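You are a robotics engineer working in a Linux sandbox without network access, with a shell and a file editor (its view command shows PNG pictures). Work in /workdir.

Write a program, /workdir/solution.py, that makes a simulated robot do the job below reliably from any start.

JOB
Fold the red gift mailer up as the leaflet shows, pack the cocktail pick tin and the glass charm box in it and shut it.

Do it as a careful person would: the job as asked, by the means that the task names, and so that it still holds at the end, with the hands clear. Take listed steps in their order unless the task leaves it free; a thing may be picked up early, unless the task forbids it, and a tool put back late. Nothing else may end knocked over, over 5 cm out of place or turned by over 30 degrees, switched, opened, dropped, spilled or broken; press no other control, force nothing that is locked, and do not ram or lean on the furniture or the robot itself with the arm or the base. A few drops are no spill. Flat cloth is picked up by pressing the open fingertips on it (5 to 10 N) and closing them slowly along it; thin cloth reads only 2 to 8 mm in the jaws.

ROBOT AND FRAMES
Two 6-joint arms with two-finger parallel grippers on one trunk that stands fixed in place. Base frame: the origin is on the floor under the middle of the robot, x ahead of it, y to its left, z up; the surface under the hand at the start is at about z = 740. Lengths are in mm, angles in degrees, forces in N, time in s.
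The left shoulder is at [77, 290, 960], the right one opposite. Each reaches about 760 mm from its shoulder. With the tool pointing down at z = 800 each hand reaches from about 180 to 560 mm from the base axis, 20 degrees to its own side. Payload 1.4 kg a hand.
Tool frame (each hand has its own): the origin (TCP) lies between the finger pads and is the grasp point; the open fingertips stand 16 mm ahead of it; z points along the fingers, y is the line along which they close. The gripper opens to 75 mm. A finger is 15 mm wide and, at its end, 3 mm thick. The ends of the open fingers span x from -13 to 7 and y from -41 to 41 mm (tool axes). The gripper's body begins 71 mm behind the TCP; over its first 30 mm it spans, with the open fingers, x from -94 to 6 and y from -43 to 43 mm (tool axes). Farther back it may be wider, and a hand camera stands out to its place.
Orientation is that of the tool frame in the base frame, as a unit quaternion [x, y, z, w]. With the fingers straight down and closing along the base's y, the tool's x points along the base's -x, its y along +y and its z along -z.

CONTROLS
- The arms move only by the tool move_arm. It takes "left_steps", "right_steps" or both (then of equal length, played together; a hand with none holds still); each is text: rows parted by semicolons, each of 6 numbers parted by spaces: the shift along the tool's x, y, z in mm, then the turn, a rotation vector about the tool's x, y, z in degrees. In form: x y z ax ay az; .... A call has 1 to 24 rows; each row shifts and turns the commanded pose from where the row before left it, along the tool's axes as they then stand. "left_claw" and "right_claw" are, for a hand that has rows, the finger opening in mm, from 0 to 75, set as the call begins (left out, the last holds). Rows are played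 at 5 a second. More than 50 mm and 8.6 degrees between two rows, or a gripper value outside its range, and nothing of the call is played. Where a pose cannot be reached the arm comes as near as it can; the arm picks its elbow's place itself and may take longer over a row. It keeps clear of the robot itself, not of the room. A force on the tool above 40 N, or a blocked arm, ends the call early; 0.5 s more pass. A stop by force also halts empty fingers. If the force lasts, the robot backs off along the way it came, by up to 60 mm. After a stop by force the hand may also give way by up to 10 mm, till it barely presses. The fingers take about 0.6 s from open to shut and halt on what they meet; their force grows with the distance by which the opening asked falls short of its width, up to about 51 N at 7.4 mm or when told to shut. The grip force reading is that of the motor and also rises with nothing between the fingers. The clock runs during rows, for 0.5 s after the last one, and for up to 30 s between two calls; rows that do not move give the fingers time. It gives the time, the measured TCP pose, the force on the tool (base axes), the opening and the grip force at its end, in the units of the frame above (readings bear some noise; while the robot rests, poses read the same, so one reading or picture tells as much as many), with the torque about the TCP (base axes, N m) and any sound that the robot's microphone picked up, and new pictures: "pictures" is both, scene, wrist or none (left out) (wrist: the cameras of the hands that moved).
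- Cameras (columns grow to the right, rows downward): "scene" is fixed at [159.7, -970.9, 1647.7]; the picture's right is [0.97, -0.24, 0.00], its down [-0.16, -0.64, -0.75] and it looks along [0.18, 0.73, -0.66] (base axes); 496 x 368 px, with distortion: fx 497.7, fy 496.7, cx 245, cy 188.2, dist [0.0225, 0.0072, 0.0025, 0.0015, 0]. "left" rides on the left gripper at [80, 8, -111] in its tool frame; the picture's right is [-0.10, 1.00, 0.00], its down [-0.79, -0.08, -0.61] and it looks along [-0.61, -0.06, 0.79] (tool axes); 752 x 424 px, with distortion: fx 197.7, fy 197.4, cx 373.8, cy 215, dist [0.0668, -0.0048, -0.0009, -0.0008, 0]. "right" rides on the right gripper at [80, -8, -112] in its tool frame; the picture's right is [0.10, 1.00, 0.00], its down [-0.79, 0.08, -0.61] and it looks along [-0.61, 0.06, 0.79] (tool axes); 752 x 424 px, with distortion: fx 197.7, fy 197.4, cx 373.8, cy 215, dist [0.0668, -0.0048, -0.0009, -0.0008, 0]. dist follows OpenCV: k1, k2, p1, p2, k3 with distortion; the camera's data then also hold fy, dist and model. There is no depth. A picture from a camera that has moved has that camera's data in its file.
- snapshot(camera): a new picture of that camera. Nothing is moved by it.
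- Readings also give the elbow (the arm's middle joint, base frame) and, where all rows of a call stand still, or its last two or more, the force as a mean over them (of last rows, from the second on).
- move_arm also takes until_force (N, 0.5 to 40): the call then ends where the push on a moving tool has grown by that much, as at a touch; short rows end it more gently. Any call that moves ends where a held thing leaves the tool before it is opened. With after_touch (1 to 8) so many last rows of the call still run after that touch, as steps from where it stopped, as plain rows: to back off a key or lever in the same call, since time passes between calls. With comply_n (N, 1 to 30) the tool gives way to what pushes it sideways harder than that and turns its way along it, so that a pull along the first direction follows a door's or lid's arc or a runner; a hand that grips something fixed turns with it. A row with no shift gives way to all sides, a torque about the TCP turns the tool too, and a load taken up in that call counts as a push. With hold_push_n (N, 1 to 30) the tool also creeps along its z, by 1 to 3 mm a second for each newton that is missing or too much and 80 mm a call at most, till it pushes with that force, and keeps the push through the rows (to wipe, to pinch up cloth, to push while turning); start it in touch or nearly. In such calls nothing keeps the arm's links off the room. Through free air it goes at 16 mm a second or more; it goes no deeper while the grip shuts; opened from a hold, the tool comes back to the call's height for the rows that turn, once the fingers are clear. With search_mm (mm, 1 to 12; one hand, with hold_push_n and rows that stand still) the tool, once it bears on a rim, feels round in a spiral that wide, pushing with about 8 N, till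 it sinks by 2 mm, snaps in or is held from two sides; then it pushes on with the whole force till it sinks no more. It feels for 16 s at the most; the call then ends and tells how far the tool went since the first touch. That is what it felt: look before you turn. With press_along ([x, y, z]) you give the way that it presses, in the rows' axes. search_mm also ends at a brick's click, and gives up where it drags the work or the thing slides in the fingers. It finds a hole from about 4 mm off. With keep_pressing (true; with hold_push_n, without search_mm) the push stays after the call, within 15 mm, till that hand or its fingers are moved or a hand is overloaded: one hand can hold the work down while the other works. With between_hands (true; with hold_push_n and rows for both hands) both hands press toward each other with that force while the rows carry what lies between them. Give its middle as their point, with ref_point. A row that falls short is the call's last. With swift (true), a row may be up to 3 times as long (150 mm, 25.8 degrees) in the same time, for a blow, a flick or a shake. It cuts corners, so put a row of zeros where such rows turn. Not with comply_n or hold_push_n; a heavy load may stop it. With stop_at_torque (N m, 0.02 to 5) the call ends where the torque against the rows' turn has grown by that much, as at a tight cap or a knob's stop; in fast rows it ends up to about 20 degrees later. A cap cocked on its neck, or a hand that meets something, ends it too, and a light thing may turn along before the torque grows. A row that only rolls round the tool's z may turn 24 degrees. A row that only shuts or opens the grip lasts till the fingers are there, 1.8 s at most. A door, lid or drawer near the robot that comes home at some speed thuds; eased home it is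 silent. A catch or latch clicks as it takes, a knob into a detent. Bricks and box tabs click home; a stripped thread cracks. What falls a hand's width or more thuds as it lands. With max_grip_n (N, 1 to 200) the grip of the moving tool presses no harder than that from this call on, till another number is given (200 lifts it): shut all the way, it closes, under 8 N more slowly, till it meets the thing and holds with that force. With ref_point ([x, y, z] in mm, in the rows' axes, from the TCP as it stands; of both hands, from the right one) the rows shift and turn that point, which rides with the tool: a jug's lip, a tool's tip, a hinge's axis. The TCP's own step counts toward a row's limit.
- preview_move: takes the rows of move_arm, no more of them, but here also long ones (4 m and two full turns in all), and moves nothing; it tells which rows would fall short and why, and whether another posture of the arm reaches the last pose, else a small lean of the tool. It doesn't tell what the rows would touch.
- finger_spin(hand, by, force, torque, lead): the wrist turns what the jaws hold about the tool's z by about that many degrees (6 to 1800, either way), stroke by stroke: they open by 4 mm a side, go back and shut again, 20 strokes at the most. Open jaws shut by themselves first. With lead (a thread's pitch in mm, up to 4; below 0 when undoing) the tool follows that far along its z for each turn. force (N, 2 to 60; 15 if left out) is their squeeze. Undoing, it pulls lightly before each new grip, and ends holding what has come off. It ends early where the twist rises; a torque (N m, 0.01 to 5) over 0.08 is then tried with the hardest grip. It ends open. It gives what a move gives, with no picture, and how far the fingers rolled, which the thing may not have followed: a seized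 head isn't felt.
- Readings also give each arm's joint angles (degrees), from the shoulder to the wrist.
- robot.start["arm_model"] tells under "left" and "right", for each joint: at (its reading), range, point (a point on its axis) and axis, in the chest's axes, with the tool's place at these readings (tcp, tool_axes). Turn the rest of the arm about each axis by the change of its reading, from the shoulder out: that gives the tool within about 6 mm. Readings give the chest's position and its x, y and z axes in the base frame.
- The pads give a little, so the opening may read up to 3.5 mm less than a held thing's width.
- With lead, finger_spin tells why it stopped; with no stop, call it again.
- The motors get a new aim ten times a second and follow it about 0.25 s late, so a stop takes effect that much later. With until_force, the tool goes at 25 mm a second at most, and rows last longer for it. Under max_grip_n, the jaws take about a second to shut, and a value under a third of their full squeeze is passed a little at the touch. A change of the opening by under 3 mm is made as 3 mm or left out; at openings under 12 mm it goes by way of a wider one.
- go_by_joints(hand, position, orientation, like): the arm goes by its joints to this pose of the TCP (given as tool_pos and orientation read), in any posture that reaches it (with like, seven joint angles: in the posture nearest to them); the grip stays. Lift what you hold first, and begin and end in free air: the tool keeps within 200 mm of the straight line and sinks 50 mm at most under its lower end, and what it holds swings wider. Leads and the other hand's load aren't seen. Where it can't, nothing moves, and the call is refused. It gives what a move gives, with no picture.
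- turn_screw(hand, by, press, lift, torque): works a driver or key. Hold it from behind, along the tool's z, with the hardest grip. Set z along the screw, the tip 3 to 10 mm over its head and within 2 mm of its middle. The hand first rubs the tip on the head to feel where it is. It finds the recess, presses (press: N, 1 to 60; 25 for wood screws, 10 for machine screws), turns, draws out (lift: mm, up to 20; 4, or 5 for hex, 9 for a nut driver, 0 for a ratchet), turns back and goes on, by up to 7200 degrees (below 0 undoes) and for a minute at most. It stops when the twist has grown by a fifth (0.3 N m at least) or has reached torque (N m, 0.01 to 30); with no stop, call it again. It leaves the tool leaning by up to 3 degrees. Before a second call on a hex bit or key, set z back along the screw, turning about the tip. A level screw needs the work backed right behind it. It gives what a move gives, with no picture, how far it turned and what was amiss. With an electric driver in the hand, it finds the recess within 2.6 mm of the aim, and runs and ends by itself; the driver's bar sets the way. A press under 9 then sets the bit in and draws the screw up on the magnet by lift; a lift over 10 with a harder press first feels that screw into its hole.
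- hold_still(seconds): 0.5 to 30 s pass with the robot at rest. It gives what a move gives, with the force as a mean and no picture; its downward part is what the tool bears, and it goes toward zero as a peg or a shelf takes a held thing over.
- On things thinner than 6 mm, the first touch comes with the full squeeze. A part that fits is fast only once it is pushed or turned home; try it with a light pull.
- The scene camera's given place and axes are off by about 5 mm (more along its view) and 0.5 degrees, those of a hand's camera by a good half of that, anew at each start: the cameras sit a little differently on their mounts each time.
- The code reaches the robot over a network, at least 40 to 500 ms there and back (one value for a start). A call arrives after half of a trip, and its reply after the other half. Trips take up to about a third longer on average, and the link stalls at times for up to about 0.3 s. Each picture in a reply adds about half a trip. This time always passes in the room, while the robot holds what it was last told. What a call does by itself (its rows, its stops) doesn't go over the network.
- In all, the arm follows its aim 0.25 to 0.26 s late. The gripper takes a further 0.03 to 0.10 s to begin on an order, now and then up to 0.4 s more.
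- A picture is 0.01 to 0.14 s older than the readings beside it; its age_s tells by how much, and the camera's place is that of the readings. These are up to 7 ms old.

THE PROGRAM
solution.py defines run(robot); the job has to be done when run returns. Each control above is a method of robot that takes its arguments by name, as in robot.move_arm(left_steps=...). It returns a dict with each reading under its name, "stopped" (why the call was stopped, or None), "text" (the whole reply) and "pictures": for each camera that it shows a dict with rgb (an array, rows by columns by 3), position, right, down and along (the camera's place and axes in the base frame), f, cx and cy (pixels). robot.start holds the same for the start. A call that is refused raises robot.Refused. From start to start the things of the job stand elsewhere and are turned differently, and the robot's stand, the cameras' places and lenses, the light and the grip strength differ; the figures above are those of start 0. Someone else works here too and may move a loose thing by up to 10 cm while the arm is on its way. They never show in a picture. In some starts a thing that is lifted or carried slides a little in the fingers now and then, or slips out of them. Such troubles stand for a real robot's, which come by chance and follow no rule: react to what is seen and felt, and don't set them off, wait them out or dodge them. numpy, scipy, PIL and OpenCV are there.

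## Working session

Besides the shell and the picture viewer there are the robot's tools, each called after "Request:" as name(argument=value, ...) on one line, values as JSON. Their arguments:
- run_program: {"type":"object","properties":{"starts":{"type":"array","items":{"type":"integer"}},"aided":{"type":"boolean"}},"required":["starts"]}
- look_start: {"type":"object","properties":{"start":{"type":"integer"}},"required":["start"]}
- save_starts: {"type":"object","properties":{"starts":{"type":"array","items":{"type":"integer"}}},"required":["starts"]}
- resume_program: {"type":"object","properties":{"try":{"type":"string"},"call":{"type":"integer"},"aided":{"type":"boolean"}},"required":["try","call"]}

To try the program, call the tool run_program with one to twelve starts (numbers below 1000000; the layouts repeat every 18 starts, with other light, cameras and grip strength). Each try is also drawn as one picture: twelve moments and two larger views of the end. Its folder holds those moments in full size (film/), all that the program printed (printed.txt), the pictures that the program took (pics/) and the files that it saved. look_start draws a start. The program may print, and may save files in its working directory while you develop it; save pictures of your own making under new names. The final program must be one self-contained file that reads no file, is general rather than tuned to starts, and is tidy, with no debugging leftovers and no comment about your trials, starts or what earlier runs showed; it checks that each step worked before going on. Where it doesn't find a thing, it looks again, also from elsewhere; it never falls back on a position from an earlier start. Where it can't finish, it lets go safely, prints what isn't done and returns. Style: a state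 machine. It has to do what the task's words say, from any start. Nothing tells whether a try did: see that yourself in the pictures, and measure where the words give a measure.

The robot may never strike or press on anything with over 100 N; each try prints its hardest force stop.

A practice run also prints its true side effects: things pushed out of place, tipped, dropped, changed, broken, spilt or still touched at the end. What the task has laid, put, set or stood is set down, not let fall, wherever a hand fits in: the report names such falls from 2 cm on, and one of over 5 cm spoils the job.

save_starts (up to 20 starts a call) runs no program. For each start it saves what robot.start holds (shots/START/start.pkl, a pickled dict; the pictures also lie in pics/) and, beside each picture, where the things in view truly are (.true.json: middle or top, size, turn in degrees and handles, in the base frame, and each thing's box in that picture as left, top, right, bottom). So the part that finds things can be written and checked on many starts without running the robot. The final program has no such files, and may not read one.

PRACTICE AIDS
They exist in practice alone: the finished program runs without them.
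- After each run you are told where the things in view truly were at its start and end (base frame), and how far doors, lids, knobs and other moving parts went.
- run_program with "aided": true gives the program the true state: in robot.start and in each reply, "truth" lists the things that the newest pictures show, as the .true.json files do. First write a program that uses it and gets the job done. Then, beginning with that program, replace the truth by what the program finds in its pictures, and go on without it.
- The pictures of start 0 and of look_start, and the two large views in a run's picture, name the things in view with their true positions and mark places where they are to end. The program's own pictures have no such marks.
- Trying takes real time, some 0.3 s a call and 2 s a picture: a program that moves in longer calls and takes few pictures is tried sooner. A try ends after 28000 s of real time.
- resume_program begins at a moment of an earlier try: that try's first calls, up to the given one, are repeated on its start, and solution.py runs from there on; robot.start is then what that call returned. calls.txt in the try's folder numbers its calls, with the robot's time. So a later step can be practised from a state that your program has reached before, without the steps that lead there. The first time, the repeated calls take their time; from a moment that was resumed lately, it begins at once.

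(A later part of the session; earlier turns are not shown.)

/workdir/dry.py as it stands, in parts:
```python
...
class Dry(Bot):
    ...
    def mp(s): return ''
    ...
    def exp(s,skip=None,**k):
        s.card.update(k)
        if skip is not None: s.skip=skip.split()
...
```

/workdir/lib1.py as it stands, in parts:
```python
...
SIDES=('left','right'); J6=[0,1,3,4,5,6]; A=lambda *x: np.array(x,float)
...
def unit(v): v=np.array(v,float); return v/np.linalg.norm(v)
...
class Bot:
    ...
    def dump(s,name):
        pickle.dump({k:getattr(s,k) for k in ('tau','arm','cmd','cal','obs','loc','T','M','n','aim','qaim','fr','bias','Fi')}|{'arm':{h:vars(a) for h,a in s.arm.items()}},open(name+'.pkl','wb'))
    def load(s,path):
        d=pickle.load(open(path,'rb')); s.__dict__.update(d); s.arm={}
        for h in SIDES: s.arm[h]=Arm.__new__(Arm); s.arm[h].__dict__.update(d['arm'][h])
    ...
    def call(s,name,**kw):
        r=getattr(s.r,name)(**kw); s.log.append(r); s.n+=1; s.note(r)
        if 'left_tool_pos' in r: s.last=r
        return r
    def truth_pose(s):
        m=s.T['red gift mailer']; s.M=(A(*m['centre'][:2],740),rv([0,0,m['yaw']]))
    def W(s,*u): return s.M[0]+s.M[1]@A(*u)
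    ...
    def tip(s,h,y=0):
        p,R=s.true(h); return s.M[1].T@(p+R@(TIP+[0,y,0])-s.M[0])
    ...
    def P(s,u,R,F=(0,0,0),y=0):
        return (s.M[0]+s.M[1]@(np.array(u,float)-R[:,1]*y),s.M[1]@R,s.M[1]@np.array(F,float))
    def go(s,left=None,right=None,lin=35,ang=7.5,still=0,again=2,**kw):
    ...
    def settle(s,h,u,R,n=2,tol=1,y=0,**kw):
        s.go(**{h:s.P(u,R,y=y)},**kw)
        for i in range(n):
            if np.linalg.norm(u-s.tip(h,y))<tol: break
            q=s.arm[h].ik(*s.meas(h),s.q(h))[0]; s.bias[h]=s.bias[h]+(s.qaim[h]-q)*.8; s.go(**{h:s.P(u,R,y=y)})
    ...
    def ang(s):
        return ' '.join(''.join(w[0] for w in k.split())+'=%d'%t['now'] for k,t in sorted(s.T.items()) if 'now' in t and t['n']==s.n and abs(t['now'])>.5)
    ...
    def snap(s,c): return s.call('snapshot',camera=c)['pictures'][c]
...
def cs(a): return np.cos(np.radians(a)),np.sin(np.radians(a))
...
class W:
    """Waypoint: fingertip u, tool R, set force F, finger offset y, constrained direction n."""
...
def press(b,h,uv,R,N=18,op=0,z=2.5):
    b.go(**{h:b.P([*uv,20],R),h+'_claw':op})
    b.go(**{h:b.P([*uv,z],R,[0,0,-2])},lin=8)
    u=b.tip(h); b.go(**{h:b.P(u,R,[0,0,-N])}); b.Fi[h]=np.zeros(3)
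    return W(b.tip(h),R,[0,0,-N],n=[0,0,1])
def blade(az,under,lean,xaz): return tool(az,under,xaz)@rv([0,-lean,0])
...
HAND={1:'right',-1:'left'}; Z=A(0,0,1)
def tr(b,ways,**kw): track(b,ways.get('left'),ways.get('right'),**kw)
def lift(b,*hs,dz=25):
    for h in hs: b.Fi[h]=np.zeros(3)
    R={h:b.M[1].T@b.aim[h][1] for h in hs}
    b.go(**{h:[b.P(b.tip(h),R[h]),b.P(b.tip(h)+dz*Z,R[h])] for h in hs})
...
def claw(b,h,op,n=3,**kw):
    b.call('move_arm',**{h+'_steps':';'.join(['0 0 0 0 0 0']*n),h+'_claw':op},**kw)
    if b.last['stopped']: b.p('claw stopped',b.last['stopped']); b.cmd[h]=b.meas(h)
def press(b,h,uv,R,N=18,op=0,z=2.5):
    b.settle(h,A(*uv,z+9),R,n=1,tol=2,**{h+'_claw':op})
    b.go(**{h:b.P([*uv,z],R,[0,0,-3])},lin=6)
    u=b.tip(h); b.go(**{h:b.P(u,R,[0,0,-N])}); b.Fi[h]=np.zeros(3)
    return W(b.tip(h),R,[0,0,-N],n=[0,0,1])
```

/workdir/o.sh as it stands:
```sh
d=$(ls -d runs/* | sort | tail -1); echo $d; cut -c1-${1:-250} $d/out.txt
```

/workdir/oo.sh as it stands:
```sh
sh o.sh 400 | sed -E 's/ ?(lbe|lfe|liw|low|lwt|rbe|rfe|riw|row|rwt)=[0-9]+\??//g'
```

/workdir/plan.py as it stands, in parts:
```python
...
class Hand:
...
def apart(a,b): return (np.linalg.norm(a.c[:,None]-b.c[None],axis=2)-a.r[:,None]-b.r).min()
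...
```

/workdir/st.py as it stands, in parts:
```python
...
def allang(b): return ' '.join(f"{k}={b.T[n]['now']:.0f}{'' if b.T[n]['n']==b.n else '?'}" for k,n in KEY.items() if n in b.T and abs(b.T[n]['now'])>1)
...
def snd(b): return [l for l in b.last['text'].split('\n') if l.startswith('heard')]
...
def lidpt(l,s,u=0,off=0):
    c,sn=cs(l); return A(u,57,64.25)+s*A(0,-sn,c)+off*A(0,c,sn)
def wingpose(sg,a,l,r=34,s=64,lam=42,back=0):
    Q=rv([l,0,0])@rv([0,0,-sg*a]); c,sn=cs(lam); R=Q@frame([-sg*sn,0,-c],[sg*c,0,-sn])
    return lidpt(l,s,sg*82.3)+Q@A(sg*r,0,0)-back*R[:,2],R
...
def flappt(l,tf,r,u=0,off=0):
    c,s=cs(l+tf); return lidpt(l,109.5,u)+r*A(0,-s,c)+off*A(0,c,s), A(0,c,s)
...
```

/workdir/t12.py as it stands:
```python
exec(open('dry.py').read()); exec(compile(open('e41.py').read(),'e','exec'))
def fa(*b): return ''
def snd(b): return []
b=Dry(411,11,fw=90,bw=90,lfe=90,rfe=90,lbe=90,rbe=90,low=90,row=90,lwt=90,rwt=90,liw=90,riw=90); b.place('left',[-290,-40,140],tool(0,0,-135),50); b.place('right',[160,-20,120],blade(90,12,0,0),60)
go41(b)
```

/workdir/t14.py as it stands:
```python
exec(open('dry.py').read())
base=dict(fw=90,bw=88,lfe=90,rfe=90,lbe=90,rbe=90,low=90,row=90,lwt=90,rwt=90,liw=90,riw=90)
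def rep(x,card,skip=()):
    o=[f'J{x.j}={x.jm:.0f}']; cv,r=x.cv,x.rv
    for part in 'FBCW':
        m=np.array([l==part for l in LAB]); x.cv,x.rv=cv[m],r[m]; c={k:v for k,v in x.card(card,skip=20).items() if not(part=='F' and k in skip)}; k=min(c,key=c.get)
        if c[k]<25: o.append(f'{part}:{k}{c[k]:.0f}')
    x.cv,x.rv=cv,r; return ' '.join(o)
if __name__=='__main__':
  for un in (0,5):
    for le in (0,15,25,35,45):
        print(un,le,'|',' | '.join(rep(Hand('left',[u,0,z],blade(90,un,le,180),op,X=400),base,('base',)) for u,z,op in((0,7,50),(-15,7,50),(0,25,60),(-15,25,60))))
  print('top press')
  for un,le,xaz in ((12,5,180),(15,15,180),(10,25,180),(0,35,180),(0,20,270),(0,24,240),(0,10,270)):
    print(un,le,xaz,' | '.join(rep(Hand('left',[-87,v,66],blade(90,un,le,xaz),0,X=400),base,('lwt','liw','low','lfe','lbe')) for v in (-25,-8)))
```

```bash
cd /workdir && cat >> st.py <<'E'
def crackflap(b,top=38):
    h='right'; R=lambda tf:blade(90,tf,15,0); p=lambda tf,r=26:flappt(0,tf,r,15)[0]; b.exp(skip='tf')
    b.go(right=[b.P([140,-10,220],R(5)),b.P(p(0,85),R(5))],right_claw=44); b.settle(h,p(0,26),R(0),n=1,tol=2,lin=15)
    claw(b,h,0,n=6,max_grip_n=25); b.p('shut',b.tip(h)-p(0),b.ang(),b.mp())
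    for way in ((10,20,30,top),(25,10,-4)):
        b.exp(tf=way[-1]); b.go(right=[b.P(p(x),R(x),-4*Z) for x in way],lin=8); b.p('crack',b.tip(h)-p(way[-1]),b.ang(),b.mp())
    b.go(right=b.P(p(-4),R(-4))); claw(b,h,36,max_grip_n=200); b.go(right=[b.P(p(0,80),R(0)),b.P([150,10,240],R(5))],lin=20); b.p('rest',b.ang(),b.mp())
def wings(b,top=89,L=44):
    def both(f): return {HAND[s]:f(s) for s in (1,-1)}
    def pr(t): b.p(b.n,t,*[b.M[1].T@(b.M[0]+b.M[1]@b.tip(h)-b.aim[h][0]) for h in SIDES],b.ang(),b.mp(),snd(b))
    wp=lambda s,a,l,back=0:wingpose(s,a,l,38,70,36-l/8,back)
    b.exp(skip='llw rlw')
    b.go(**both(lambda s:[b.P([s*230,0,200],wp(s,0,0)[1]),b.P(*wp(s,0,0,50))]),left_claw=36,right_claw=36)
    b.go(**both(lambda s:b.P(*wp(s,0,0))),lin=10); pr('on')
    b.go(**both(lambda s:b.P(*wp(s,0,0))),left_claw=0,right_claw=0,still=6,max_grip_n=25); pr('shut %s %s'%(b.last['left_opening'],b.last['right_opening']))
    b.exp(llw=top,rlw=top); b.go(**both(lambda s:[b.P(*wp(s,x,0),-3*Z) for x in np.linspace(10,top,9)]),lin=8); pr('wing')
    for l in (12,24,34,L):
        b.exp(l=l); b.go(**both(lambda s:[b.P(*wp(s,top,x),-5*Z) for x in (l-5,l)]),lin=8); pr('lid %d'%l)
    pose=lambda s,back,du=0:b.P(wp(s,top,L,back)[0]+[s*du,0,du/3],wp(s,top,L)[1])
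    RL=blade(90,-5,32,180); pt=lambda l,off=3,u=-18:lidpt(l,62,u,off)
    b.go(left=pose(-1,0)); claw(b,'left',20,max_grip_n=200); pr('let'); b.exp(skip='llw rlw l tf')
    b.go(left=[pose(-1,26),pose(-1,26,30),b.P([-150,-15,110],blade(90,55,10,200)),b.P([-170,30,130],blade(90,10,25,180)),b.P(pt(L,25,-110),RL),b.P(pt(L,22),RL)],lin=25)
    b.go(left=b.P(pt(L,4),RL),left_claw=0,lin=8,still=2); pr('behind')
    b.go(right=pose(1,0)); claw(b,'right',20,max_grip_n=200); pr('let')
    R=lambda ph:blade(90,np.interp(ph,[44,120,166],[8,8,20]),28,0); p=flappt(L,0,44,18,3)[0]
    b.go(right=[pose(1,28),pose(1,28,30),b.P([150,-20,110],blade(90,55,10,-20)),b.P([140,-30,190],blade(90,20,20,0)),b.P(p+[50,0,40],R(L))],lin=25)
    b.go(right=[b.P(p+[0,0,25],R(L)),b.P(p+[0,0,6],R(L))],right_claw=0,lin=12); pr('on top'); b.dump('s0'); b.p('calls',b.n)
    for l,tf,r in ((L,15,44),(L,35,44),(L+1,55,44),(L+2,75,44),(L+4,95,44),(52,114,44),(58,114,42),(64,110,36),(71,104,24)):
        p,n=flappt(l,tf,r,18,3); b.exp(l=l,tf=tf)
        b.go(right=b.P(p,R(l+tf),-1.5*n),left=b.P(pt(l),RL,-2.5*lidn(l)*(l>50)),lin=6); pr('flap %d %d'%(l,tf))
    b.go(right=[b.P([18,-62,85],R(166)),b.P([60,-70,130],R(120))],lin=12); pr('off')
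    for l in (80,88):
        b.exp(l=l,tf=180-l); b.go(left=b.P(pt(l),RL,-4*lidn(l)),lin=6); pr('down')
    b.exp(l=90,tf=90); RR=blade(90,8,28,0); press(b,'right',(15,-42),RR,N=8,z=67); pr('press')
    b.go(right=b.P(b.tip('right'),RR,-18*Z),still=3); pr('press')
    lift(b,'left','right',dz=50); pr('free'); b.call('hold_still',seconds=10); pr('free')
def lidn(l): return A(0,*cs(l))
E
cat > e41.py <<'E'
def go41(b):
    crackflap(b); b.snap('scene'); b.truth_pose(); wings(b); b.snap('right'); b.snap('scene'); b.p(allang(b),b.mp())
@guard
def run(b):
    b.load('/workdir/runs/067_start10/s1.pkl'); b.snap('scene'); b.truth_pose()
    go41(b); b.p('calls',b.n)
E
python3 t12.py
```

```text
1 crackflap:222<go41:2 rJ4=-50@8/8
2 crackflap:222<go41:2 rJ4=-50@0/4
3 crackflap:225<go41:2 rJ4=-50@0/8
4 crackflap:225<go41:2 rJ4=-50@6/6
5 crackflap:226<go41:2 rJ4=-50@0/2
6 crackflap:226<go41:2 rJ4=-50@0/11
11 wings:237<go41:2 lF:tf=-3@0/3 rF:tf=-3@0/3
12 wings:237<go41:2 lF:tf=-4@1/3 rF:tf=-4@1/3
13 wings:237<go41:2 lF:tf=-4@0/2 rF:tf=-4@0/2
14 wings:237<go41:2 lF:tf=-3@0/2 rF:tf=-3@0/2
16 wings:241<go41:2 lJ3=12@4/27
23 wings:249<go41:2 apart=19@3/3
24 wings:249<go41:2 apart=14@3/3
25 wings:249<go41:2 apart=14@0/3
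26 wings:249<go41:2 apart=8@1/3
27 wings:249<go41:2 apart=8@2/2
28 wings:249<go41:2 apart=8@0/2
29 wings:249<go41:2 apart=9@0/2
30 wings:250<go41:2 apart=9@0/8
33 press:334<wings:253<go41:2 apart=-3@3/3
34 press:335<wings:253<go41:2 apart=-3@0/2
35 press:336<wings:253<go41:2 apart=-1@1/2
36 wings:254<go41:2 apart=-10@4/4
37 lift:282<wings:255<go41:2 apart=-30@4/10
```

```bash
cd /workdir && cat > t17.py <<'E'
__name__='x'; exec(open('t14.py').read())
for X in (390,410,430):
  for le,u in ((30,20),(45,40),(55,50)):
    o=[]
    for tf in (-4,0,40):
        x=Hand('right',flappt(0,tf,26,u)[0],blade(90,tf,le,0),X=X)
        o.append(f'p{x.plate:.0f} '+rep(x,dict(base,bw=90,tf=tf),('tf',)))
    print(X,le,' | '.join(o))
for uL,leL,unL,uR,leR in ((-18,32,-5,18,28),(-25,38,-10,25,35),(-30,40,-10,30,38),(-25,45,-10,25,42),(-30,35,-15,30,35)):
    o=[]
    for l,tf,r,un in ((44,0,44,8),(46,75,44,8),(52,114,44,20),(71,104,24,20),(90,90,-10,8)):
        a=Hand('left',lidpt(l,62,uL,3),blade(90,unL,leL,180),X=411); b=Hand('right',flappt(l,tf,r,uR,3)[0] if r>0 else A(uR,-42,68),blade(90,un,leR,0),X=411)
        c=dict(base,bw=90,l=l,tf=tf,llw=88,rlw=88); o.append(f'ap{apart(a,b):.0f} '+rep(a,c)+' / '+rep(b,c))
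    print(uL,leL,unL,uR,leR,' | '.join(o))
E
python3 t17.py
```

```text
390 30 p292 J4=17 | p285 J4=24 | p203 J3=56
390 45 p285 J4=33 | p278 J4=39 | p203 J3=45
390 55 p279 J5=35 | p273 J5=37 | p192 J3=41
410 30 p310 J4=11 | p302 J4=20 | p219 J6=57
410 45 p303 J4=29 | p296 J4=36 | p214 J3=49
410 55 p297 J5=35 | p290 J5=36 | p204 J3=45
430 30 p319 J4=-3 | p319 J4=14 | p235 J6=56
430 45 p320 J4=24 | p313 J4=32 | p225 J6=51
430 55 p315 J4=34 | p309 J5=36 | p216 J5=49
-18 32 -5 18 28 ap20 J4=41 F:l7 / J4=48 F:tf7 | ap15 J4=42 F:l8 / J4=62 F:tf12 | ap18 J4=43 F:l9 / J3=52 F:tf3 | ap15 J4=49 F:l14 / J3=49 F:tf-0 | ap1 J4=53 F:l15 / J3=62 F:l16
-25 38 -10 25 35 ap32 J4=40 F:l8 / J4=55 F:tf6 | ap27 J4=40 F:l8 / J3=56 F:tf11 | ap34 J4=42 F:l9 / J3=46 F:tf2 | ap31 J4=47 F:l13 / J3=43 F:tf-1 | ap1 J5=50 F:l13 / J3=55 F:l14
-30 40 -10 30 38 ap42 J4=42 F:l7 / J4=58 F:tf5 | ap36 J4=42 F:l8 / J3=53 F:tf10 | ap42 J4=44 F:l9 / J3=43 F:tf1 | ap39 J5=48 F:l12 / J3=40 F:tf-1 | ap17 J5=48 F:l12 / J3=52 F:l14
-25 45 -10 25 42 ap48 J5=44 F:l6 / J5=58 F:tf4 | ap44 J5=44 F:l6 / J3=51 F:tf9 | ap49 J5=44 F:l8 / J3=41 F:tf1 | ap47 J5=44 F:l11 / J3=39 F:tf-2 | ap23 J5=44 F:l11 / J3=50 F:l13
-30 35 -15 30 35 ap44 J4=29 F:l9 / J4=55 F:tf6 | ap39 J4=29 F:l10 / J3=56 F:tf11 | ap46 J4=31 F:l11 / J3=45 F:tf2 | ap43 J4=37 F:l14 / J3=42 F:tf-1 | ap2 J4=41 F:l12 / J3=55 F:l14
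```

```bash
cd /workdir && python3 - <<'E'
s=open('st.py').read()
s=s.replace("R=lambda tf:blade(90,tf,15,0); p=lambda tf,r=26:flappt(0,tf,r,15)[0]","R=lambda tf:blade(90,tf,45,0); p=lambda tf,r=26:flappt(0,tf,r,40+r-26)[0]")
s=s.replace("b.P([140,-10,220],R(5)),b.P(p(0,85),R(5))","b.P([170,20,200],R(5)),b.P(p(0,75),R(5))").replace("b.P(p(0,80),R(0)),b.P([150,10,240],R(5))","b.P(p(0,70),R(0)),b.P([190,30,220],R(5))")
s=s.replace("RL=blade(90,-5,32,180); pt=lambda l,off=3,u=-18","RL=blade(90,-10,45,180); pt=lambda l,off=3,u=-25")
s=s.replace("[8,8,20]),28,0); p=flappt(L,0,44,18,3)[0]","[8,8,22]),42,0); p=flappt(L,0,44,25,3)[0]").replace("p,n=flappt(l,tf,r,18,3)","p,n=flappt(l,tf,r,25,3)")
s=s.replace("b.P([18,-62,85],R(166)),b.P([60,-70,130],R(120))","b.P([30,-62,85],R(166)),b.P([130,-70,130],R(120))")
s=s.replace("""RR=blade(90,8,28,0); press(b,'right',(15,-42),RR,N=8,z=67); pr('press')
    b.go(right=b.P(b.tip('right'),RR,-18*Z),still=3); pr('press')
    lift(b,'left','right',dz=50)""","""
    for F in (8,14,22): b.go(left=b.P(b.tip('left'),RL,-F*Z),still=2); pr('press')
    lift(b,'left',dz=70)""")
open('st.py','w').write(s)
E
python3 t12.py; cat lib1.py st.py e41.py > solution.py
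```

```text
11 wings:237<go41:2 lF:tf=-3@0/3 rF:tf=-3@0/3
12 wings:237<go41:2 lF:tf=-4@1/3 rF:tf=-4@1/3
13 wings:237<go41:2 lF:tf=-4@0/2 rF:tf=-4@0/2
14 wings:237<go41:2 lF:tf=-3@0/2 rF:tf=-3@0/2
16 wings:241<go41:2 lJ3=12@4/28
```

Request:
resume_program(try="runs/067_start10", call=394, aided=true)

```text
start 10: the program ran to its end; ended at 799 s after 47 calls; force stops 0; side effects: none; picture: runs/071_start10/film.png
truly, at the start (base frame, mm): red gift mailer middle [364.0, 6.0, 741.0], turned -83.0 degrees; cocktail pick tin middle [413.0, 258.0, 749.0], turned -40.0 degrees; red gift mailer inside top [368.0, 6.0, 743.0], turned -83.0 degrees; glass charm box middle [423.0, -311.0, 750.0], turned -116.0 degrees; red gift mailer left wall top middle [344.0, 165.0, 741.0], turned to 0.0 degrees (shut 90.0, open 0.0); red gift mailer left inner wall middle [340.0, 199.0, 741.0], turned to 0.0 degrees (shut 90.0, open 0.0); red gift mailer right front ear middle [293.0, -119.0, 741.0], turned to -0.0 degrees (shut 90.0, open 0.0); red gift mailer left outer wall middle [349.0, 130.0, 741.0], turned to -0.0 degrees (shut 90.0, open 0.0); red gift mailer right outer wall middle [380.0, -118.0, 741.0], turned to -0.0 degrees (shut 90.0, open 0.0); red gift mailer right wall top middle [384.0, -153.0, 741.0], turned to 0.0 degrees (shut 90.0, open 0.0); red gift mailer right inner wall middle [389.0, -187.0, 741.0], turned to 0.0 degrees (shut 90.0, open 0.0); red gift mailer left back ear middle [436.0, 131.0, 741.0], turned to 0.0 degrees (shut 90.0, open 0.0); red gift mailer left front ear middle [264.0, 109.0, 741.0], turned to -0.0 degrees (shut 90.0, open 0.0); red gift mailer front wall middle [277.0, -5.0, 741.0], turned to 0.0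 degrees (shut 90.0, open 0.0); red gift mailer right back ear middle [465.0, -97.0, 741.0], turned to 0.0 degrees (shut 90.0, open 0.0); red gift mailer left lid wing middle [525.0, 132.0, 741.0], turned to 0.0 degrees (shut 90.0, open 0.0)
truly, at the end (base frame, mm): red gift mailer middle [431.0, 14.0, 741.0], turned -88.0 degrees; red gift mailer tuck flap middle [355.0, 10.0, 844.0], turned to 7.4 degrees (shut 90.0, open 0.0); red gift mailer lid middle [434.0, 14.0, 822.0], turned to 70.5 degrees (shut 90.0, open 0.0); red gift mailer left lid wing middle [423.0, 96.0, 800.0], turned to 88.6 degrees (shut 90.0, open 0.0); red gift mailer left wall top middle [427.0, 104.0, 804.0], turned to 93.4 degrees (shut 90.0, open 0.0); red gift mailer right wall top middle [435.0, -77.0, 805.0], turned to 87.1 degrees (shut 90.0, open 0.0); red gift mailer right lid wing middle [430.0, -69.0, 800.0], turned to 88.6 degrees (shut 90.0, open 0.0); red gift mailer front wall middle [375.0, 11.0, 773.0], turned to 90.5 degrees (shut 90.0, open 0.0); red gift mailer left inner wall middle [427.0, 100.0, 773.0], turned to 85.9 degrees (shut 90.0, open 0.0); red gift mailer left outer wall middle [427.0, 107.0, 773.0], turned to 89.6 degrees (shut 90.0, open 0.0); red gift mailer right outer wall middle [435.0, -80.0, 773.0], turned to 89.6 degrees (shut 90.0, open 0.0); red gift mailer back wall middle [487.0, 16.0, 773.0], turned to 91.2 degrees (shut 90.0, open 0.0); red gift mailer right inner wall middle [435.0, -73.0, 774.0], turned to 92.2 degrees (shut 90.0, open 0.0); mailer leaflet middle [761.0, 29.0, 873.0], turned -73.0 degrees
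truly, parts that move: red gift mailer left wall top turns from 90 (shut) to 0 (open) degrees: 0 at the start, 0 to 93.4 on the way, 93.4 at the end; red gift mailer left inner wall turns from 90 (shut) to 0 (open) degrees: 0 at the start, 0 to 85.9 on the way, 85.9 at the end; red gift mailer right front ear turns from 90 (shut) to 0 (open) degrees: -0 at the start, -0 to -0 on the way, -0 at the end; red gift mailer left outer wall turns from 90 (shut) to 0 (open) degrees: -0 at the start, -0 to 89.6 on the way, 89.6 at the end; red gift mailer right outer wall turns from 90 (shut) to 0 (open) degrees: -0 at the start, -0 to 89.6 on the way, 89.6 at the end; red gift mailer right wall top turns from 90 (shut) to 0 (open) degrees: 0 at the start, 0 to 87.2 on the way, 87.1 at the end; red gift mailer right inner wall turns from 90 (shut) to 0 (open) degrees: 0 at the start, 0 to 92.2 on the way, 92.2 at the end; red gift mailer left back ear turns from 90 (shut) to 0 (open) degrees: 0 at the start, 0 to 89.5 on the way, 89.5 at the end
```

```bash
cd /workdir && sh oo.sh
```

```text
runs/071_start10
shut [-2.9  3.8  0.8] bw=89 fw=90 llw=-1 l=-1 rlw=0 tf=2 M(0 1 2 y0 t1)
crack [-3.2 -5.3  3.5] bw=89 fw=90 llw=-1 l=6 rlw=0 tf=31 M(1 0 4 y0 t2)
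crack [-0.5  5.2  0.6] bw=89 fw=90 llw=-1 l=-3 rlw=0 tf=0 M(1 0 1 y0 t0)
rest llw=-1 rlw=0 tf=7 M(2 0 1 y1 t0)
409 on [0.9 0.4 3.8] [-1.6 -0.   2.2] llw=-1 rlw=0 tf=7 M(0 0 1 y0 t0) []
410 shut 2.3 2.3 [ 0.3 -0.2  0.1] [-1.5  0.2 -1.4] rlw=0 tf=7 M(1 2 1 y1 t0) []
411 wing [ 0.5 -2.8  1.2] [ 2.5 -0.3  0. ] llw=88 l=1 rlw=88 tf=5 M(1 0 2 y0 t0) []
412 lid 12 [ 0.8 -3.2  2.5] [ 1.1 -0.3  2.8] llw=89 l=11 rlw=88 tf=6 M(1 0 1 y0 t0) []
413 lid 24 [ 0.3 -3.8  3.3] [ 0.6 -0.4  4.4] llw=89 l=21 rlw=88 tf=6 M(1 0 1 y0 t0) []
414 lid 34 [ 1.2 -1.7  3.3] [-0.5  1.1  4.7] llw=90 l=33 rlw=88 tf=4 M(1 1 2 y0 t1) []
415 lid 44 [ 1.1 -2.8  3.9] [0.8 0.2 5.1] fw=90 llw=89 l=42 rlw=88 M(1 1 2 y0 t0) []
417 let [-0.6 -2.9  2.4] [ 0.  -0.1  4.9] fw=90 llw=87 l=42 rlw=88 M(1 1 1 y0 t0) []
420 behind [1.5 1.8 2. ] [ 0.2 -0.2  4.8] bw=90 fw=90 llw=87 l=42 rlw=88 tf=1 M(1 1 1 y0 t0) []
422 let [2.3 3.4 2.6] [ 1.2 -1.1  4.2] bw=90 fw=90 llw=87 l=39 rlw=87 tf=7 M(1 1 1 y0 t0) []
424 on top [2.8 4.4 3.1] [-1.6  1.4  3.8] bw=91 fw=90 llw=87 l=37 rlw=87 tf=10 M(1 1 1 y0 t0) []
calls 424
425 flap 44 15 [2.9 5.  3.7] [-1.   0.7  1.4] bw=91 fw=90 llw=87 l=43 rlw=87 tf=14 M(1 1 1 y0 t0) []
426 flap 44 35 [2.4 3.5 2.3] [-1.3  2.5  2.9] bw=91 fw=90 llw=88 l=49 rlw=88 tf=15 M(1 1 1 y0 t0) []
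427 flap 45 55 [1.6 1.  0.8] [-2.1  6.6  5.2] bw=91 fw=90 llw=88 l=54 rlw=88 tf=15 M(1 1 1 y0 t0) []
428 flap 46 75 [1.8 0.3 0.5] [-2.1 12.4  9.1] bw=91 fw=90 llw=88 l=59 rlw=88 tf=13 M(1 1 1 y0 t0) []
429 flap 48 95 [ 2.2 -0.6  0.2] [-2.6  5.9  9.5] bw=91 fw=90 llw=88 l=66 rlw=88 tf=11 M(1 2 1 y0 t0) []
430 flap 52 114 [ -1.9 -11.   -6.4] [-6.6  9.5 14.4] fw=90 llw=88 l=71 rlw=88 tf=11 M(-3 19 1 y0 t0) []
431 flap 58 114 [ -3.2 -12.7  -7.7] [-6.6  9.6 13.5] fw=90 llw=88 l=76 rlw=88 tf=11 M(-4 20 1 y0 t0) []
432 flap 64 110 [ -3.4 -10.8  -6.2] [-6.9 11.7 14.7] fw=90 llw=88 l=78 rlw=88 tf=11 M(-4 20 1 y0 t0) []
433 flap 71 104 [-3.  -9.5 -4.1] [-5.6 14.1 13.5] fw=90 llw=88 l=79 rlw=88 tf=11 M(-4 20 1 y0 t0) []
434 off [-2.7 -9.3 -4.1] [-0.7  2.   4.4] bw=91 fw=90 llw=88 l=79 rlw=88 tf=11 M(-4 20 1 y0 t0) []
435 down [-3.  -8.  -5.4] [-0.7  2.1  4.5] bw=91 fw=90 llw=88 l=87 rlw=88 tf=11 M(-4 20 1 y0 t0) []
436 down [-3.  -6.8  1.3] [-0.6  2.2  4.6] bw=91 fw=90 llw=88 l=87 rlw=88 tf=10 M(-4 20 1 y0 t0) []
437 press [-0.7  0.6  0.2] [-0.6  2.4  4.7] bw=91 fw=90 llw=88 l=87 rlw=88 tf=9 M(-4 20 1 y0 t0) []
438 press [-1.3  1.8  0.3] [-0.6  2.6  4.8] bw=91 fw=90 llw=88 l=87 rlw=88 tf=8 M(-4 20 1 y0 t0) []
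439 press [-0.2  0.9  0.1] [-0.7  2.7  4.8] bw=91 fw=90 llw=88 l=87 rlw=88 tf=7 M(-4 20 1 y0 t0) []
440 free [-1.6  2.  -0.1] [-0.7  2.9  5. ] fw=90 llw=88 l=70 rlw=88 tf=7 M(-4 20 1 y0 t0) []
441 free [-1.7  3.   0.5] [-0.7  3.6  6. ] fw=90 llw=88 l=70 rlw=88 tf=7 M(-4 20 1 y0 t0) []
fw=90 bw=91? l=70 tf=7 llw=89 rlw=89 M(-4 20 1 y0 t0)
calls 443
```

```bash
cd /workdir && cat > t17.py <<'E'
__name__='x'; exec(open('t14.py').read())
for X in (400,420,440):
  for le,u in ((20,15),(35,25),(45,30),(55,35)):
    o=[]
    for l,tf in ((42,0),(38,40),(36,54),(35,65),(35,75)):
        x=Hand('right',flappt(l,tf,36,u)[0],blade(90,l+tf,le,0),X=X)
        o.append(f'p{x.plate:.0f} '+rep(x,dict(base,bw=90,l=l,tf=tf,llw=88,rlw=88),('tf',)))
    w=Hand('left',*wingpose(-1,89,44,38,70,30.5),X=X); x=Hand('right',flappt(44,0,36,u)[0],blade(90,44,le,0),op=40,X=X)
    print(X,le,'ap%.0f'%apart(w,x),' | '.join(o))
for u,z,un,le,xaz in ((0,45,-10,35,180),(10,45,-15,45,180),(10,50,-20,45,180),(10,50,-15,35,180)):
    o=[]
    for l,tf,tl in ((42,0,42),(36,60,96),(45,90,70),(55,112,45),(68,104,40)):
        a=Hand('left',[u,61,z],blade(90,un,le,xaz),X=420); b=Hand('right',flappt(l,tf,36,25)[0],blade(90,tl,35,0),X=420)
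        c=dict(base,bw=90,l=l,tf=tf,llw=88,rlw=88); o.append(f'ap{apart(a,b):.0f} '+rep(a,c)+' / '+rep(b,c))
    print(u,z,un,le,' | '.join(o))
E
python3 t17.py
```

```text
400 20 ap-15 p131 J3=49 | p30 J4=18 | p-32 J4=-16 | p-65 J4=-38 | p-44 J4=-53
400 35 ap19 p132 J3=36 | p23 J4=2 | p-32 J4=-27 | p-63 J4=-45 | p-54 J4=-57
400 45 ap42 p132 J3=29 | p17 J4=-7 | p-32 J4=-33 | p-57 J4=-49 | p-48 J4=-58
400 55 ap68 p131 J3=24 | p12 J4=-13 | p-32 J4=-37 | p-46 J4=-50 | p-39 J4=-58
420 20 ap-13 p146 J3=52 | p32 J4=18 | p-31 J4=-14 | p-49 J4=-35 | p-37 J4=-49
420 35 ap21 p146 J3=39 | p23 J4=3 | p-32 J4=-24 | p-47 J4=-42 | p-38 J4=-53
420 45 ap45 p146 J3=32 | p18 J4=-4 | p-31 J4=-29 | p-40 J4=-44 | p-32 J4=-54
420 55 ap70 p143 J3=28 | p14 J4=-9 | p-25 J4=-32 | p-29 J4=-45 | p-21 J4=-54
440 20 ap-11 p162 J3=54 | p33 J4=18 | p-27 J4=-12 | p-32 J4=-32 | p-22 J4=-46
440 35 ap24 p161 J3=42 | p25 J4=5 | p-26 J4=-21 | p-30 J4=-38 | p-21 J4=-49
440 45 ap47 p161 J3=36 | p22 J4=-2 | p-21 J4=-26 | p-23 J4=-40 | p-14 J4=-50
440 55 ap70 p152 J3=32 | p22 J4=-6 | p-11 J4=-27 | p-11 J4=-40 | p-3 J4=-49
0 45 -10 35 ap72 J4=35 F:bw-3 B:l22 / J3=39 F:tf-1 | ap83 J4=35 F:bw-3 B:l15 / J4=-36 F:tf-1 | ap94 J4=35 F:bw-3 B:l25 / J4=7 F:tf7 | ap90 J4=35 F:bw-3 / J3=29 F:tf5 | ap102 J4=35 F:bw-3 / J3=30 F:tf3
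10 45 -15 45 ap87 J4=39 F:l-3 B:l19 / J3=39 F:tf-1 | ap96 J4=39 F:l-3 B:l14 / J4=-36 F:tf-1 | ap102 J4=39 F:l-3 B:l22 / J4=7 F:tf7 | ap95 J4=39 F:bw-2 / J3=29 F:tf5 | ap104 J4=39 F:bw-2 / J3=30 F:tf3
10 50 -20 45 ap96 J4=28 F:bw-1 / J3=39 F:tf-1 | ap106 J4=28 F:bw-1 B:l23 / J4=-36 F:tf-1 | ap107 J4=28 F:bw-1 / J4=7 F:tf7 | ap98 J4=28 F:bw-1 / J3=29 F:tf5 | ap104 J4=28 F:bw-1 / J3=30 F:tf3
10 50 -15 35 ap81 J4=22 F:l-1 / J3=39 F:tf-1 | ap91 J4=22 F:l-1 B:l25 / J4=-36 F:tf-1 | ap99 J4=22 F:l-1 / J4=7 F:tf7 | ap93 J4=22 F:bw-1 / J3=29 F:tf5 | ap103 J4=22 F:l-1 / J3=30 F:tf3
```

```bash
cd /workdir && cat >> st.py <<'E'
def wings(b,top=89,L=44):
    def both(f): return {HAND[s]:f(s) for s in (1,-1)}
    def pr(t): b.p(b.n,t,*[b.M[1].T@(b.M[0]+b.M[1]@b.tip(h)-b.aim[h][0]) for h in SIDES],b.ang(),b.mp(),snd(b))
    wp=lambda s,a,l,back=0:wingpose(s,a,l,38,70,36-l/8,back)
    b.exp(skip='llw rlw')
    b.go(**both(lambda s:[b.P([s*230,-10,180],wp(s,0,0)[1]),b.P(*wp(s,0,0,50))]),left_claw=36,right_claw=36)
    b.go(**both(lambda s:b.P(*wp(s,0,0))),lin=10); pr('on')
    b.go(**both(lambda s:b.P(*wp(s,0,0))),left_claw=0,right_claw=0,still=6,max_grip_n=25); pr('shut %s %s'%(b.last['left_opening'],b.last['right_opening']))
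    b.exp(llw=top,rlw=top); b.go(**both(lambda s:[b.P(*wp(s,x,0),-3*Z) for x in np.linspace(10,top,9)]),lin=8); pr('wing')
    b.exp(l=L); b.go(**both(lambda s:[b.P(*wp(s,top,x),-5*Z) for x in np.linspace(5,L,9)]),lin=8); pr('lid')
    pose=lambda s,back,du=0:b.P(wp(s,top,L,back)[0]+[s*du,0,du/3],wp(s,top,L)[1])
    b.go(right=pose(1,0)); claw(b,'right',20,max_grip_n=200); pr('let')
    R=blade(90,15,22,0); p=flappt(L,0,36,12,2)[0]; b.exp(skip='llw rlw l tf'); RH=blade(90,-8,30,180)
    b.go(right=[pose(1,28),pose(1,28,30),b.P([150,-20,110],blade(90,55,10,-20)),b.P([140,-30,190],blade(90,20,20,0)),b.P(p+[50,0,40],R)],lin=25)
    b.go(right=[b.P(p+[0,0,25],R),b.P(p+[0,0,2],R)],right_claw=0,lin=12); pr('on top')
    b.go(left=pose(-1,0)); claw(b,'left',20,max_grip_n=200); pr('let')
    b.go(left=[pose(-1,26),pose(-1,26,30),b.P([-150,-15,110],blade(90,55,10,200)),b.P([-170,30,130],RH)],lin=25); pr('away')
    b.exp(l=87); b.go(right=[b.P(flappt(l,3,36,12,3)[0],R,-1.5*Z) for l in (52,60,67,74,81,87)],lin=8); pr('push')
    b.go(left=b.P([-35,38,100],RH),left_claw=0); press(b,'left',(-15,38),RH,N=10,z=66); pr('hold')
    for l,tf in ((87,25),(85,50)):
        p,n=flappt(l,tf,36,12,3); b.exp(l=l,tf=tf); b.go(right=b.P(p,R,-5*n),lin=5); pr('crack')
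    b.exp(l=87,tf=17); b.go(right=[b.P([14,-92,80],R),b.P([14,-122,90],R)],lin=15); b.exp(l=70); lift(b,'left',dz=30); pr('rest')
    b.dump('s0'); b.p('calls',b.n)
def flap(b):
    RL=blade(90,-5,28,180); RR=blade(90,0,28,0); V=A(0,1,0); b.exp(skip='tf bw l')
    def pr(t): b.p(b.n,t,b.tip('left'),b.tip('right'),b.Fi['left'],b.Fi['right'],b.ang(),b.mp(),snd(b))
    b.go(left=[b.P([-10,75,90],RL),b.P([6,72,48],RL)],right=b.P([-6,-120,86],RR),lin=15)
    b.go(left=b.P([6,63,48],RL),right=b.P([-6,-107,86],RR),lin=4,still=1); pr('near')
    for v,z,F,l,tf in ((-101,84,3,68,25),(-94,80,5,62,45),(-85,76,5,58,66),(-74,73,5,55,85),(-62,72,5,52,100)):
        b.exp(l=l,tf=tf); tr(b,dict(left=W([6,63,48],RL,-F*V),right=W([-6,v,z],RR,F*V)),keep=True,cap=5,gain=.7,lin=5); pr('squeeze')
    b.Fi={h:np.zeros(3) for h in SIDES}; R=lambda ph:blade(90,np.interp(ph,[110,166],[15,25]),28,0); b.exp(l=52,tf=55)
    b.go(left=b.P([6,63,48],RL),right=[b.P([-6,-80,78],RR),b.P([-6,-105,95],RR)],lin=10); pr('rest')
    b.go(right=[b.P([0,-95,135],R(110)),b.P(flappt(52,55,34,4,12)[0],R(110))],lin=15); pr('over')
    for l,tf,F in ((52,65,2),(52,82,3),(53,98,4),(54,113,4.5),(60,113,4.5),(66,109,4.5)):
        p,n=flappt(l,tf,34,4,3); b.exp(l=l,tf=tf); f=F*unit(A(0,57,64)+A(4,0,0)-p)
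        tr(b,dict(left=W([6,63,48],RL,-f[1]*V),right=W(p,R(l+tf),f)),keep=True,cap=4,gain=.6,lin=5); pr('tuck %d %d'%(l,tf))
    b.Fi={h:np.zeros(3) for h in SIDES}; b.exp(l=70,tf=98)
    b.go(left=b.P([6,66,48],RL),right=[b.P([4,-62,74],R(166)),b.P([10,-75,85],R(166))],lin=6); pr('off')
    b.go(left=[b.P([0,75,80],RL),b.P([-120,60,130],RL)],right=[b.P([15,-70,125],R(110)),b.P([5,-35,120],R(110))],lin=20)
    for l in (74,82,89):
        b.exp(l=l,tf=min(180-l,96)); b.go(right=b.P(lidpt(l,96,5,3),R(110),-4*Z),lin=6); pr('down')
    for F in (10,18): b.go(right=b.P(b.tip('right'),R(110),-F*Z),still=2); pr('press')
    lift(b,'right',dz=70); pr('free'); b.call('hold_still',seconds=10); pr('free')
E
cat > e41.py <<'E'
def go41(b):
    wings(b); flap(b); b.snap('right'); b.snap('scene'); b.p(allang(b),b.mp())
@guard
def run(b):
    b.load('/workdir/runs/067_start10/s1.pkl'); b.snap('scene'); b.truth_pose()
    go41(b); b.p('calls',b.n)
E
python3 t12.py;  cat lib1.py st.py e41.py > solution.py
```

```text
5 wings:266<go41:2 lF:l=-2@5/9 lF:tf=-2@6/9 lB:tf=3@3/9 rF:l=-2@5/9 rF:tf=-2@6/9 rB:tf=3@3/9
6 wings:268<go41:2 rF:tf=2@0/2
10 wings:273<go41:2 lJ3=12@4/22
24 flap:286<go41:2 apart=12@2/2
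25 flap:286<go41:2 apart=1@3/3
26 flap:286<go41:2 apart=-10@3/3
27 flap:288<go41:2 apart=-10@0/5
```

```bash
cd /workdir && python3 - <<'E'
s=open('st.py').read()
s=s.replace("RL=blade(90,-5,28,180); RR=blade(90,0,28,0); V=A(0,1,0)","RL=blade(90,-7,42,180); RR=blade(90,2,40,0); V=A(0,1,0)").replace("[15,25]),28,0); b.exp(l=52,tf=55)","[15,25]),36,0); b.exp(l=52,tf=55)")
open('st.py','w').write(s)
E
python3 t12.py;  cat lib1.py st.py e41.py > solution.py
```

```text
5 wings:266<go41:2 lF:l=-2@5/9 lF:tf=-2@6/9 lB:tf=3@3/9 rF:l=-2@5/9 rF:tf=-2@6/9 rB:tf=3@3/9
6 wings:268<go41:2 rF:tf=2@0/2
10 wings:273<go41:2 lJ3=12@4/22
26 flap:286<go41:2 rB:l=6@3/3 rB:tf=6@3/3 apart=13@3/3
27 flap:288<go41:2 rB:l=6@0/5 rB:tf=6@0/5 apart=13@0/5
```

Request:
resume_program(try="runs/067_start10", call=394, aided=true)

```text
start 10: the program ran to its end; ended at 801 s after 49 calls; force stops 0; side effects: none; picture: runs/072_start10/film.png
truly, at the start (base frame, mm): red gift mailer middle [364.0, 6.0, 741.0], turned -83.0 degrees; cocktail pick tin middle [413.0, 258.0, 749.0], turned -40.0 degrees; red gift mailer inside top [368.0, 6.0, 743.0], turned -83.0 degrees; glass charm box middle [423.0, -311.0, 750.0], turned -116.0 degrees; red gift mailer left wall top middle [344.0, 165.0, 741.0], turned to 0.0 degrees (shut 90.0, open 0.0); red gift mailer left inner wall middle [340.0, 199.0, 741.0], turned to 0.0 degrees (shut 90.0, open 0.0); red gift mailer right front ear middle [293.0, -119.0, 741.0], turned to -0.0 degrees (shut 90.0, open 0.0); red gift mailer left outer wall middle [349.0, 130.0, 741.0], turned to -0.0 degrees (shut 90.0, open 0.0); red gift mailer right outer wall middle [380.0, -118.0, 741.0], turned to -0.0 degrees (shut 90.0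, open 0.0); red gift mailer right wall top middle [384.0, -153.0, 741.0], turned to 0.0 degrees (shut 90.0, open 0.0); red gift mailer right inner wall middle [389.0, -187.0, 741.0], turned to 0.0 degrees (shut 90.0, open 0.0); red gift mailer left back ear middle [436.0, 131.0, 741.0], turned to 0.0 degrees (shut 90.0, open 0.0); red gift mailer left front ear middle [264.0, 109.0, 741.0], turned to -0.0 degrees (shut 90.0, open 0.0); red gift mailer front wall middle [277.0, -5.0, 741.0], turned to 0.0 degrees (shut 90.0, open 0.0); red gift mailer right back ear middle [465.0, -97.0, 741.0], turned to 0.0 degrees (shut 90.0, open 0.0); red gift mailer left lid wing middle [525.0, 132.0, 741.0], turned to 0.0 degrees (shut 90.0, open 0.0)
truly, at the end (base frame, mm): red gift mailer middle [443.0, 17.0, 741.0], turned -83.0 degrees; glass charm box middle [458.0, 20.0, 771.0], turned -84.0 degrees; red gift mailer left lid wing middle [434.0, 99.0, 831.0], turned to 87.5 degrees (shut 90.0, open 0.0); red gift mailer left wall top middle [431.0, 106.0, 804.0], turned to 93.4 degrees (shut 90.0, open 0.0); red gift mailer left outer wall middle [431.0, 110.0, 773.0], turned to 89.6 degrees (shut 90.0, open 0.0); red gift mailer front wall middle [387.0, 10.0, 773.0], turned to 90.6 degrees (shut 90.0, open 0.0); red gift mailer left inner wall middle [432.0, 102.0, 773.0], turned to 85.9 degrees (shut 90.0, open 0.0); red gift mailer tuck flap middle [401.0, 11.0, 878.0], turned to 67.9 degrees (shut 90.0, open 0.0); red gift mailer lid middle [463.0, 19.0, 846.0], turned to 40.6 degrees (shut 90.0, open 0.0); red gift mailer right lid wing middle [456.0, -65.0, 831.0], turned to 87.6 degrees (shut 90.0, open 0.0); red gift mailer right wall top middle [454.0, -73.0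, 805.0], turned to 87.1 degrees (shut 90.0, open 0.0); red gift mailer right inner wall middle [454.0, -69.0, 774.0], turned to 92.2 degrees (shut 90.0, open 0.0); red gift mailer right outer wall middle [455.0, -76.0, 773.0], turned to 89.6 degrees (shut 90.0, open 0.0); red gift mailer back wall middle [499.0, 24.0, 773.0], turned to 90.5 degrees (shut 90.0, open 0.0); mailer leaflet middle [761.0, 29.0, 873.0], turned -73.0 degrees
truly, parts that move: red gift mailer left wall top turns from 90 (shut) to 0 (open) degrees: 0 at the start, 0 to 93.4 on the way, 93.4 at the end; red gift mailer left inner wall turns from 90 (shut) to 0 (open) degrees: 0 at the start, 0 to 85.9 on the way, 85.9 at the end; red gift mailer right front ear turns from 90 (shut) to 0 (open) degrees: -0 at the start, -0 to -0 on the way, -0 at the end; red gift mailer left outer wall turns from 90 (shut) to 0 (open) degrees: -0 at the start, -0 to 89.6 on the way, 89.6 at the end; red gift mailer right outer wall turns from 90 (shut) to 0 (open) degrees: -0 at the start, -0 to 89.6 on the way, 89.6 at the end; red gift mailer right wall top turns from 90 (shut) to 0 (open) degrees: 0 at the start, 0 to 87.2 on the way, 87.1 at the end; red gift mailer right inner wall turns from 90 (shut) to 0 (open) degrees: 0 at the start, 0 to 92.2 on the way, 92.2 at the end; red gift mailer left back ear turns from 90 (shut) to 0 (open) degrees: 0 at the start, 0 to 89.5 on the way, 89.5 at the end
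```

```bash
cd /workdir && sh oo.sh
```

```text
runs/072_start10
399 on [1.7 1.  4.6] [-4.4  2.1  2.9] llw=-1 l=1 rlw=0 tf=0 M(0 0 1 y0 t0) []
400 shut 2.3 2.3 [ 2.  -0.4  4.1] [-4.3  1.5  0. ] llw=0 rlw=1 tf=0 M(2 2 2 y1 t0) []
401 wing [ 0.6 -1.6  4.7] [1.9 3.  1. ] llw=88 l=1 rlw=89 tf=0 M(1 1 2 y0 t0) []
402 lid [-0.3 -3.5  4.3] [-1.1  1.6  4.5] fw=90 llw=88 l=46 rlw=88 M(1 2 3 y0 t1) []
404 let [-0.1 -3.7  3.9] [0.7 1.6 3.9] fw=90 llw=88 l=45 rlw=87 M(1 5 1 y1 t0) []
406 on top [ 0.2 -4.2  3. ] [-2.6  0.7  2.7] bw=90 fw=90 llw=88 l=45 rlw=87 tf=-1 M(1 5 1 y1 t0) []
408 let [-0.3 -4.9  0.5] [-3.3 -0.5  2.3] bw=90 fw=90 llw=87 l=43 rlw=87 tf=1 M(2 6 1 y1 t0) []
409 away [-2.1  1.   1.8] [-3.3 -0.5  2.1] fw=90 llw=87 l=43 rlw=87 tf=3 M(1 6 1 y1 t0) []
410 push [-2.1  1.7  2. ] [-5.4  4.2  4.7] fw=90 llw=88 l=85 rlw=88 tf=4 M(1 6 1 y1 t0) []
415 hold [-0.4  1.4 -0.2] [-5.1  3.6  4.1] bw=91 fw=90 llw=88 l=86 rlw=88 tf=1 M(1 6 1 y1 t0) []
416 crack [-0.4  1.4 -0.5] [-1.3  2.8  5.2] bw=91 fw=91 llw=88 l=87 rlw=88 tf=16 M(1 6 1 y1 t0) []
417 crack [-0.4  1.5 -0.4] [-0.1 -0.   5.5] bw=91 fw=91 llw=88 l=87 rlw=88 tf=33 M(1 6 1 y1 t0) []
419 rest [-1.4 -3.  -4.7] [-4.   0.5  3.4] bw=91 fw=90 llw=88 l=70 rlw=88 tf=13 M(1 6 1 y1 t0) []
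calls 419
421 near [ 5.6 65.9 44.6] [  -9.2 -108.3   88.7] [0. 0. 0.] [ 1.2  0.1 -0.4] bw=91 fw=90 llw=88 l=70 rlw=88 tf=13 M(1 5 1 y1 t0) []
422 squeeze [ 6.5 67.2 46.4] [  -2.  -105.4   82.3] [-0.4 -0.5  0.6] [ 0.3  0.7 -1.2] bw=91 fw=90 llw=88 l=70 rlw=88 tf=19 M(3 8 1 y3 t0) []
423 squeeze [ 6.  67.8 48. ] [   1.7 -103.8   73.7] [-0.5 -1.   0.9] [-0.6  1.5 -1.4] bw=91 fw=90 llw=88 l=70 rlw=88 tf=27 M(3 9 1 y4 t0) []
424 squeeze [ 3.9 71.1 48.4] [  5.  -98.5  67.4] [-0.2 -1.7  1. ] [-1.8  2.6 -1.6] bw=91 fw=90 llw=88 l=69 rlw=88 tf=35 M(3 13 2 y6 t0) []
425 squeeze [ 2.6 52.7 47.9] [-11.5 -41.4  87.1] [ 0.5 -0.7  0.3] [-0.5 -1.  -0.3] bw=91 fw=90 llw=86 l=32 rlw=86 tf=124 M(-1 -7 2 y5 t1) []
426 squeeze [ 2.7 52.4 48.1] [-13.  -37.9  90.7] [ 1.3  0.4 -0.5] [-0.8 -2.6 -2. ] bw=91 fw=90 llw=85 l=30 rlw=84 tf=125 M(-1 -7 2 y5 t0) []
427 rest [ 6.5 59.8 48.8] [ -10.5 -102.7   97.5] [0. 0. 0.] [0. 0. 0.] bw=90 fw=90 llw=87 l=39 rlw=87 tf=67 M(0 -7 1 y5 t0) []
428 over [ 6.7 61.1 48.9] [  1.4 -68.4 133.2] [0. 0. 0.] [0. 0. 0.] bw=90 fw=90 llw=87 l=38 rlw=87 tf=70 M(0 2 2 y6 t1) []
429 tuck 52 65 [ 7.1 61.4 49.2] [  5.8 -60.  117.7] [-0.   0.2 -0.2] [-0.1 -0.2  0.2] bw=90 fw=90 llw=87 l=38 rlw=87 tf=85 M(1 2 2 y6 t0) []
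430 tuck 52 82 [ 6.8 60.4 49.3] [  4.1 -54.3 110. ] [ 0.   0.4 -0.5] [ 0.1 -0.6  0.6] bw=90 fw=90 llw=87 l=36 rlw=87 tf=97 M(1 1 2 y7 t0) []
431 tuck 53 98 [ 6.9 60.5 49.6] [  4.8 -45.  103.1] [ 0.1  0.7 -0.8] [ 0.3 -1.3  1. ] bw=90 fw=90 llw=86 l=36 rlw=87 tf=108 M(1 1 1 y7 t0) []
432 tuck 54 113 [ 6.8 59.1 49.1] [  4.1 -37.4  98.4] [ 0.1  1.  -1.1] [ 0.5 -2.   1.4] bw=90 fw=90 llw=86 l=36 rlw=87 tf=117 M(1 1 1 y7 t0) []
433 tuck 60 113 [ 6.9 59.7 49. ] [  2.6 -35.   94.6] [ 0.1  1.3 -1.4] [ 0.3 -2.6  0.9] bw=90 fw=90 llw=86 l=36 rlw=87 tf=120 M(1 1 1 y7 t0) []
434 tuck 66 109 [ 6.6 58.8 49.2] [  1.2 -37.9  84.3] [ 0.2  1.7 -1.7] [ 0.6 -3.8  1. ] bw=90 fw=90 llw=86 l=36 rlw=87 tf=113 M(1 0 1 y7 t0) []
435 off [ 6.8 65.3 48.9] [  5.3 -74.2  88.8] [0. 0. 0.] [0. 0. 0.] bw=90 fw=90 llw=86 l=36 rlw=87 tf=67 M(1 2 1 y8 t0) []
437 down [-123.2   62.2  127.3] [ 15.  -48.1  77.2] [0. 0. 0.] [0. 0. 0.] fw=90 llw=86 l=36 rlw=87 tf=67 M(-5 32 1 y6 t0) []
438 down [-123.2   62.1  127.3] [ 15.4 -52.4  64.1] [0. 0. 0.] [0. 0. 0.] fw=90 llw=86 l=36 rlw=87 tf=68 M(-5 32 1 y6 t0) []
439 down [-123.2   62.1  127.3] [ 14.8 -53.2  54.9] [0. 0. 0.] [0. 0. 0.] fw=90 llw=87 l=38 rlw=87 tf=73 M(-5 32 1 y6 t0) []
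440 press [-123.3   62.1  127.4] [ 45.7 -87.8  21.8] [0. 0. 0.] [0. 0. 0.] fw=90 llw=87 l=40 tf=67 M(-5 32 1 y6 t0) []
441 press [-123.3   62.   127.4] [  63.4 -107.9    7.7] [0. 0. 0.] [0. 0. 0.] fw=90 llw=87 l=40 tf=67 M(-5 32 1 y6 t0) []
442 free [-123.3   61.9  127.5] [  61.4 -104.4   82.5] [0. 0. 0.] [0. 0. 0.] fw=90 llw=87 l=40 rlw=87 tf=67 M(-5 32 1 y6 t0) []
443 free [-123.7   61.6  127.6] [  61.  -103.3   83.5] [0. 0. 0.] [0. 0. 0.] fw=90 llw=87 l=40 rlw=87 tf=67 M(-5 32 1 y6 t0) []
fw=91 bw=90 l=41 tf=68 llw=88 rlw=88 M(-5 32 1 y6 t0)
calls 445
```

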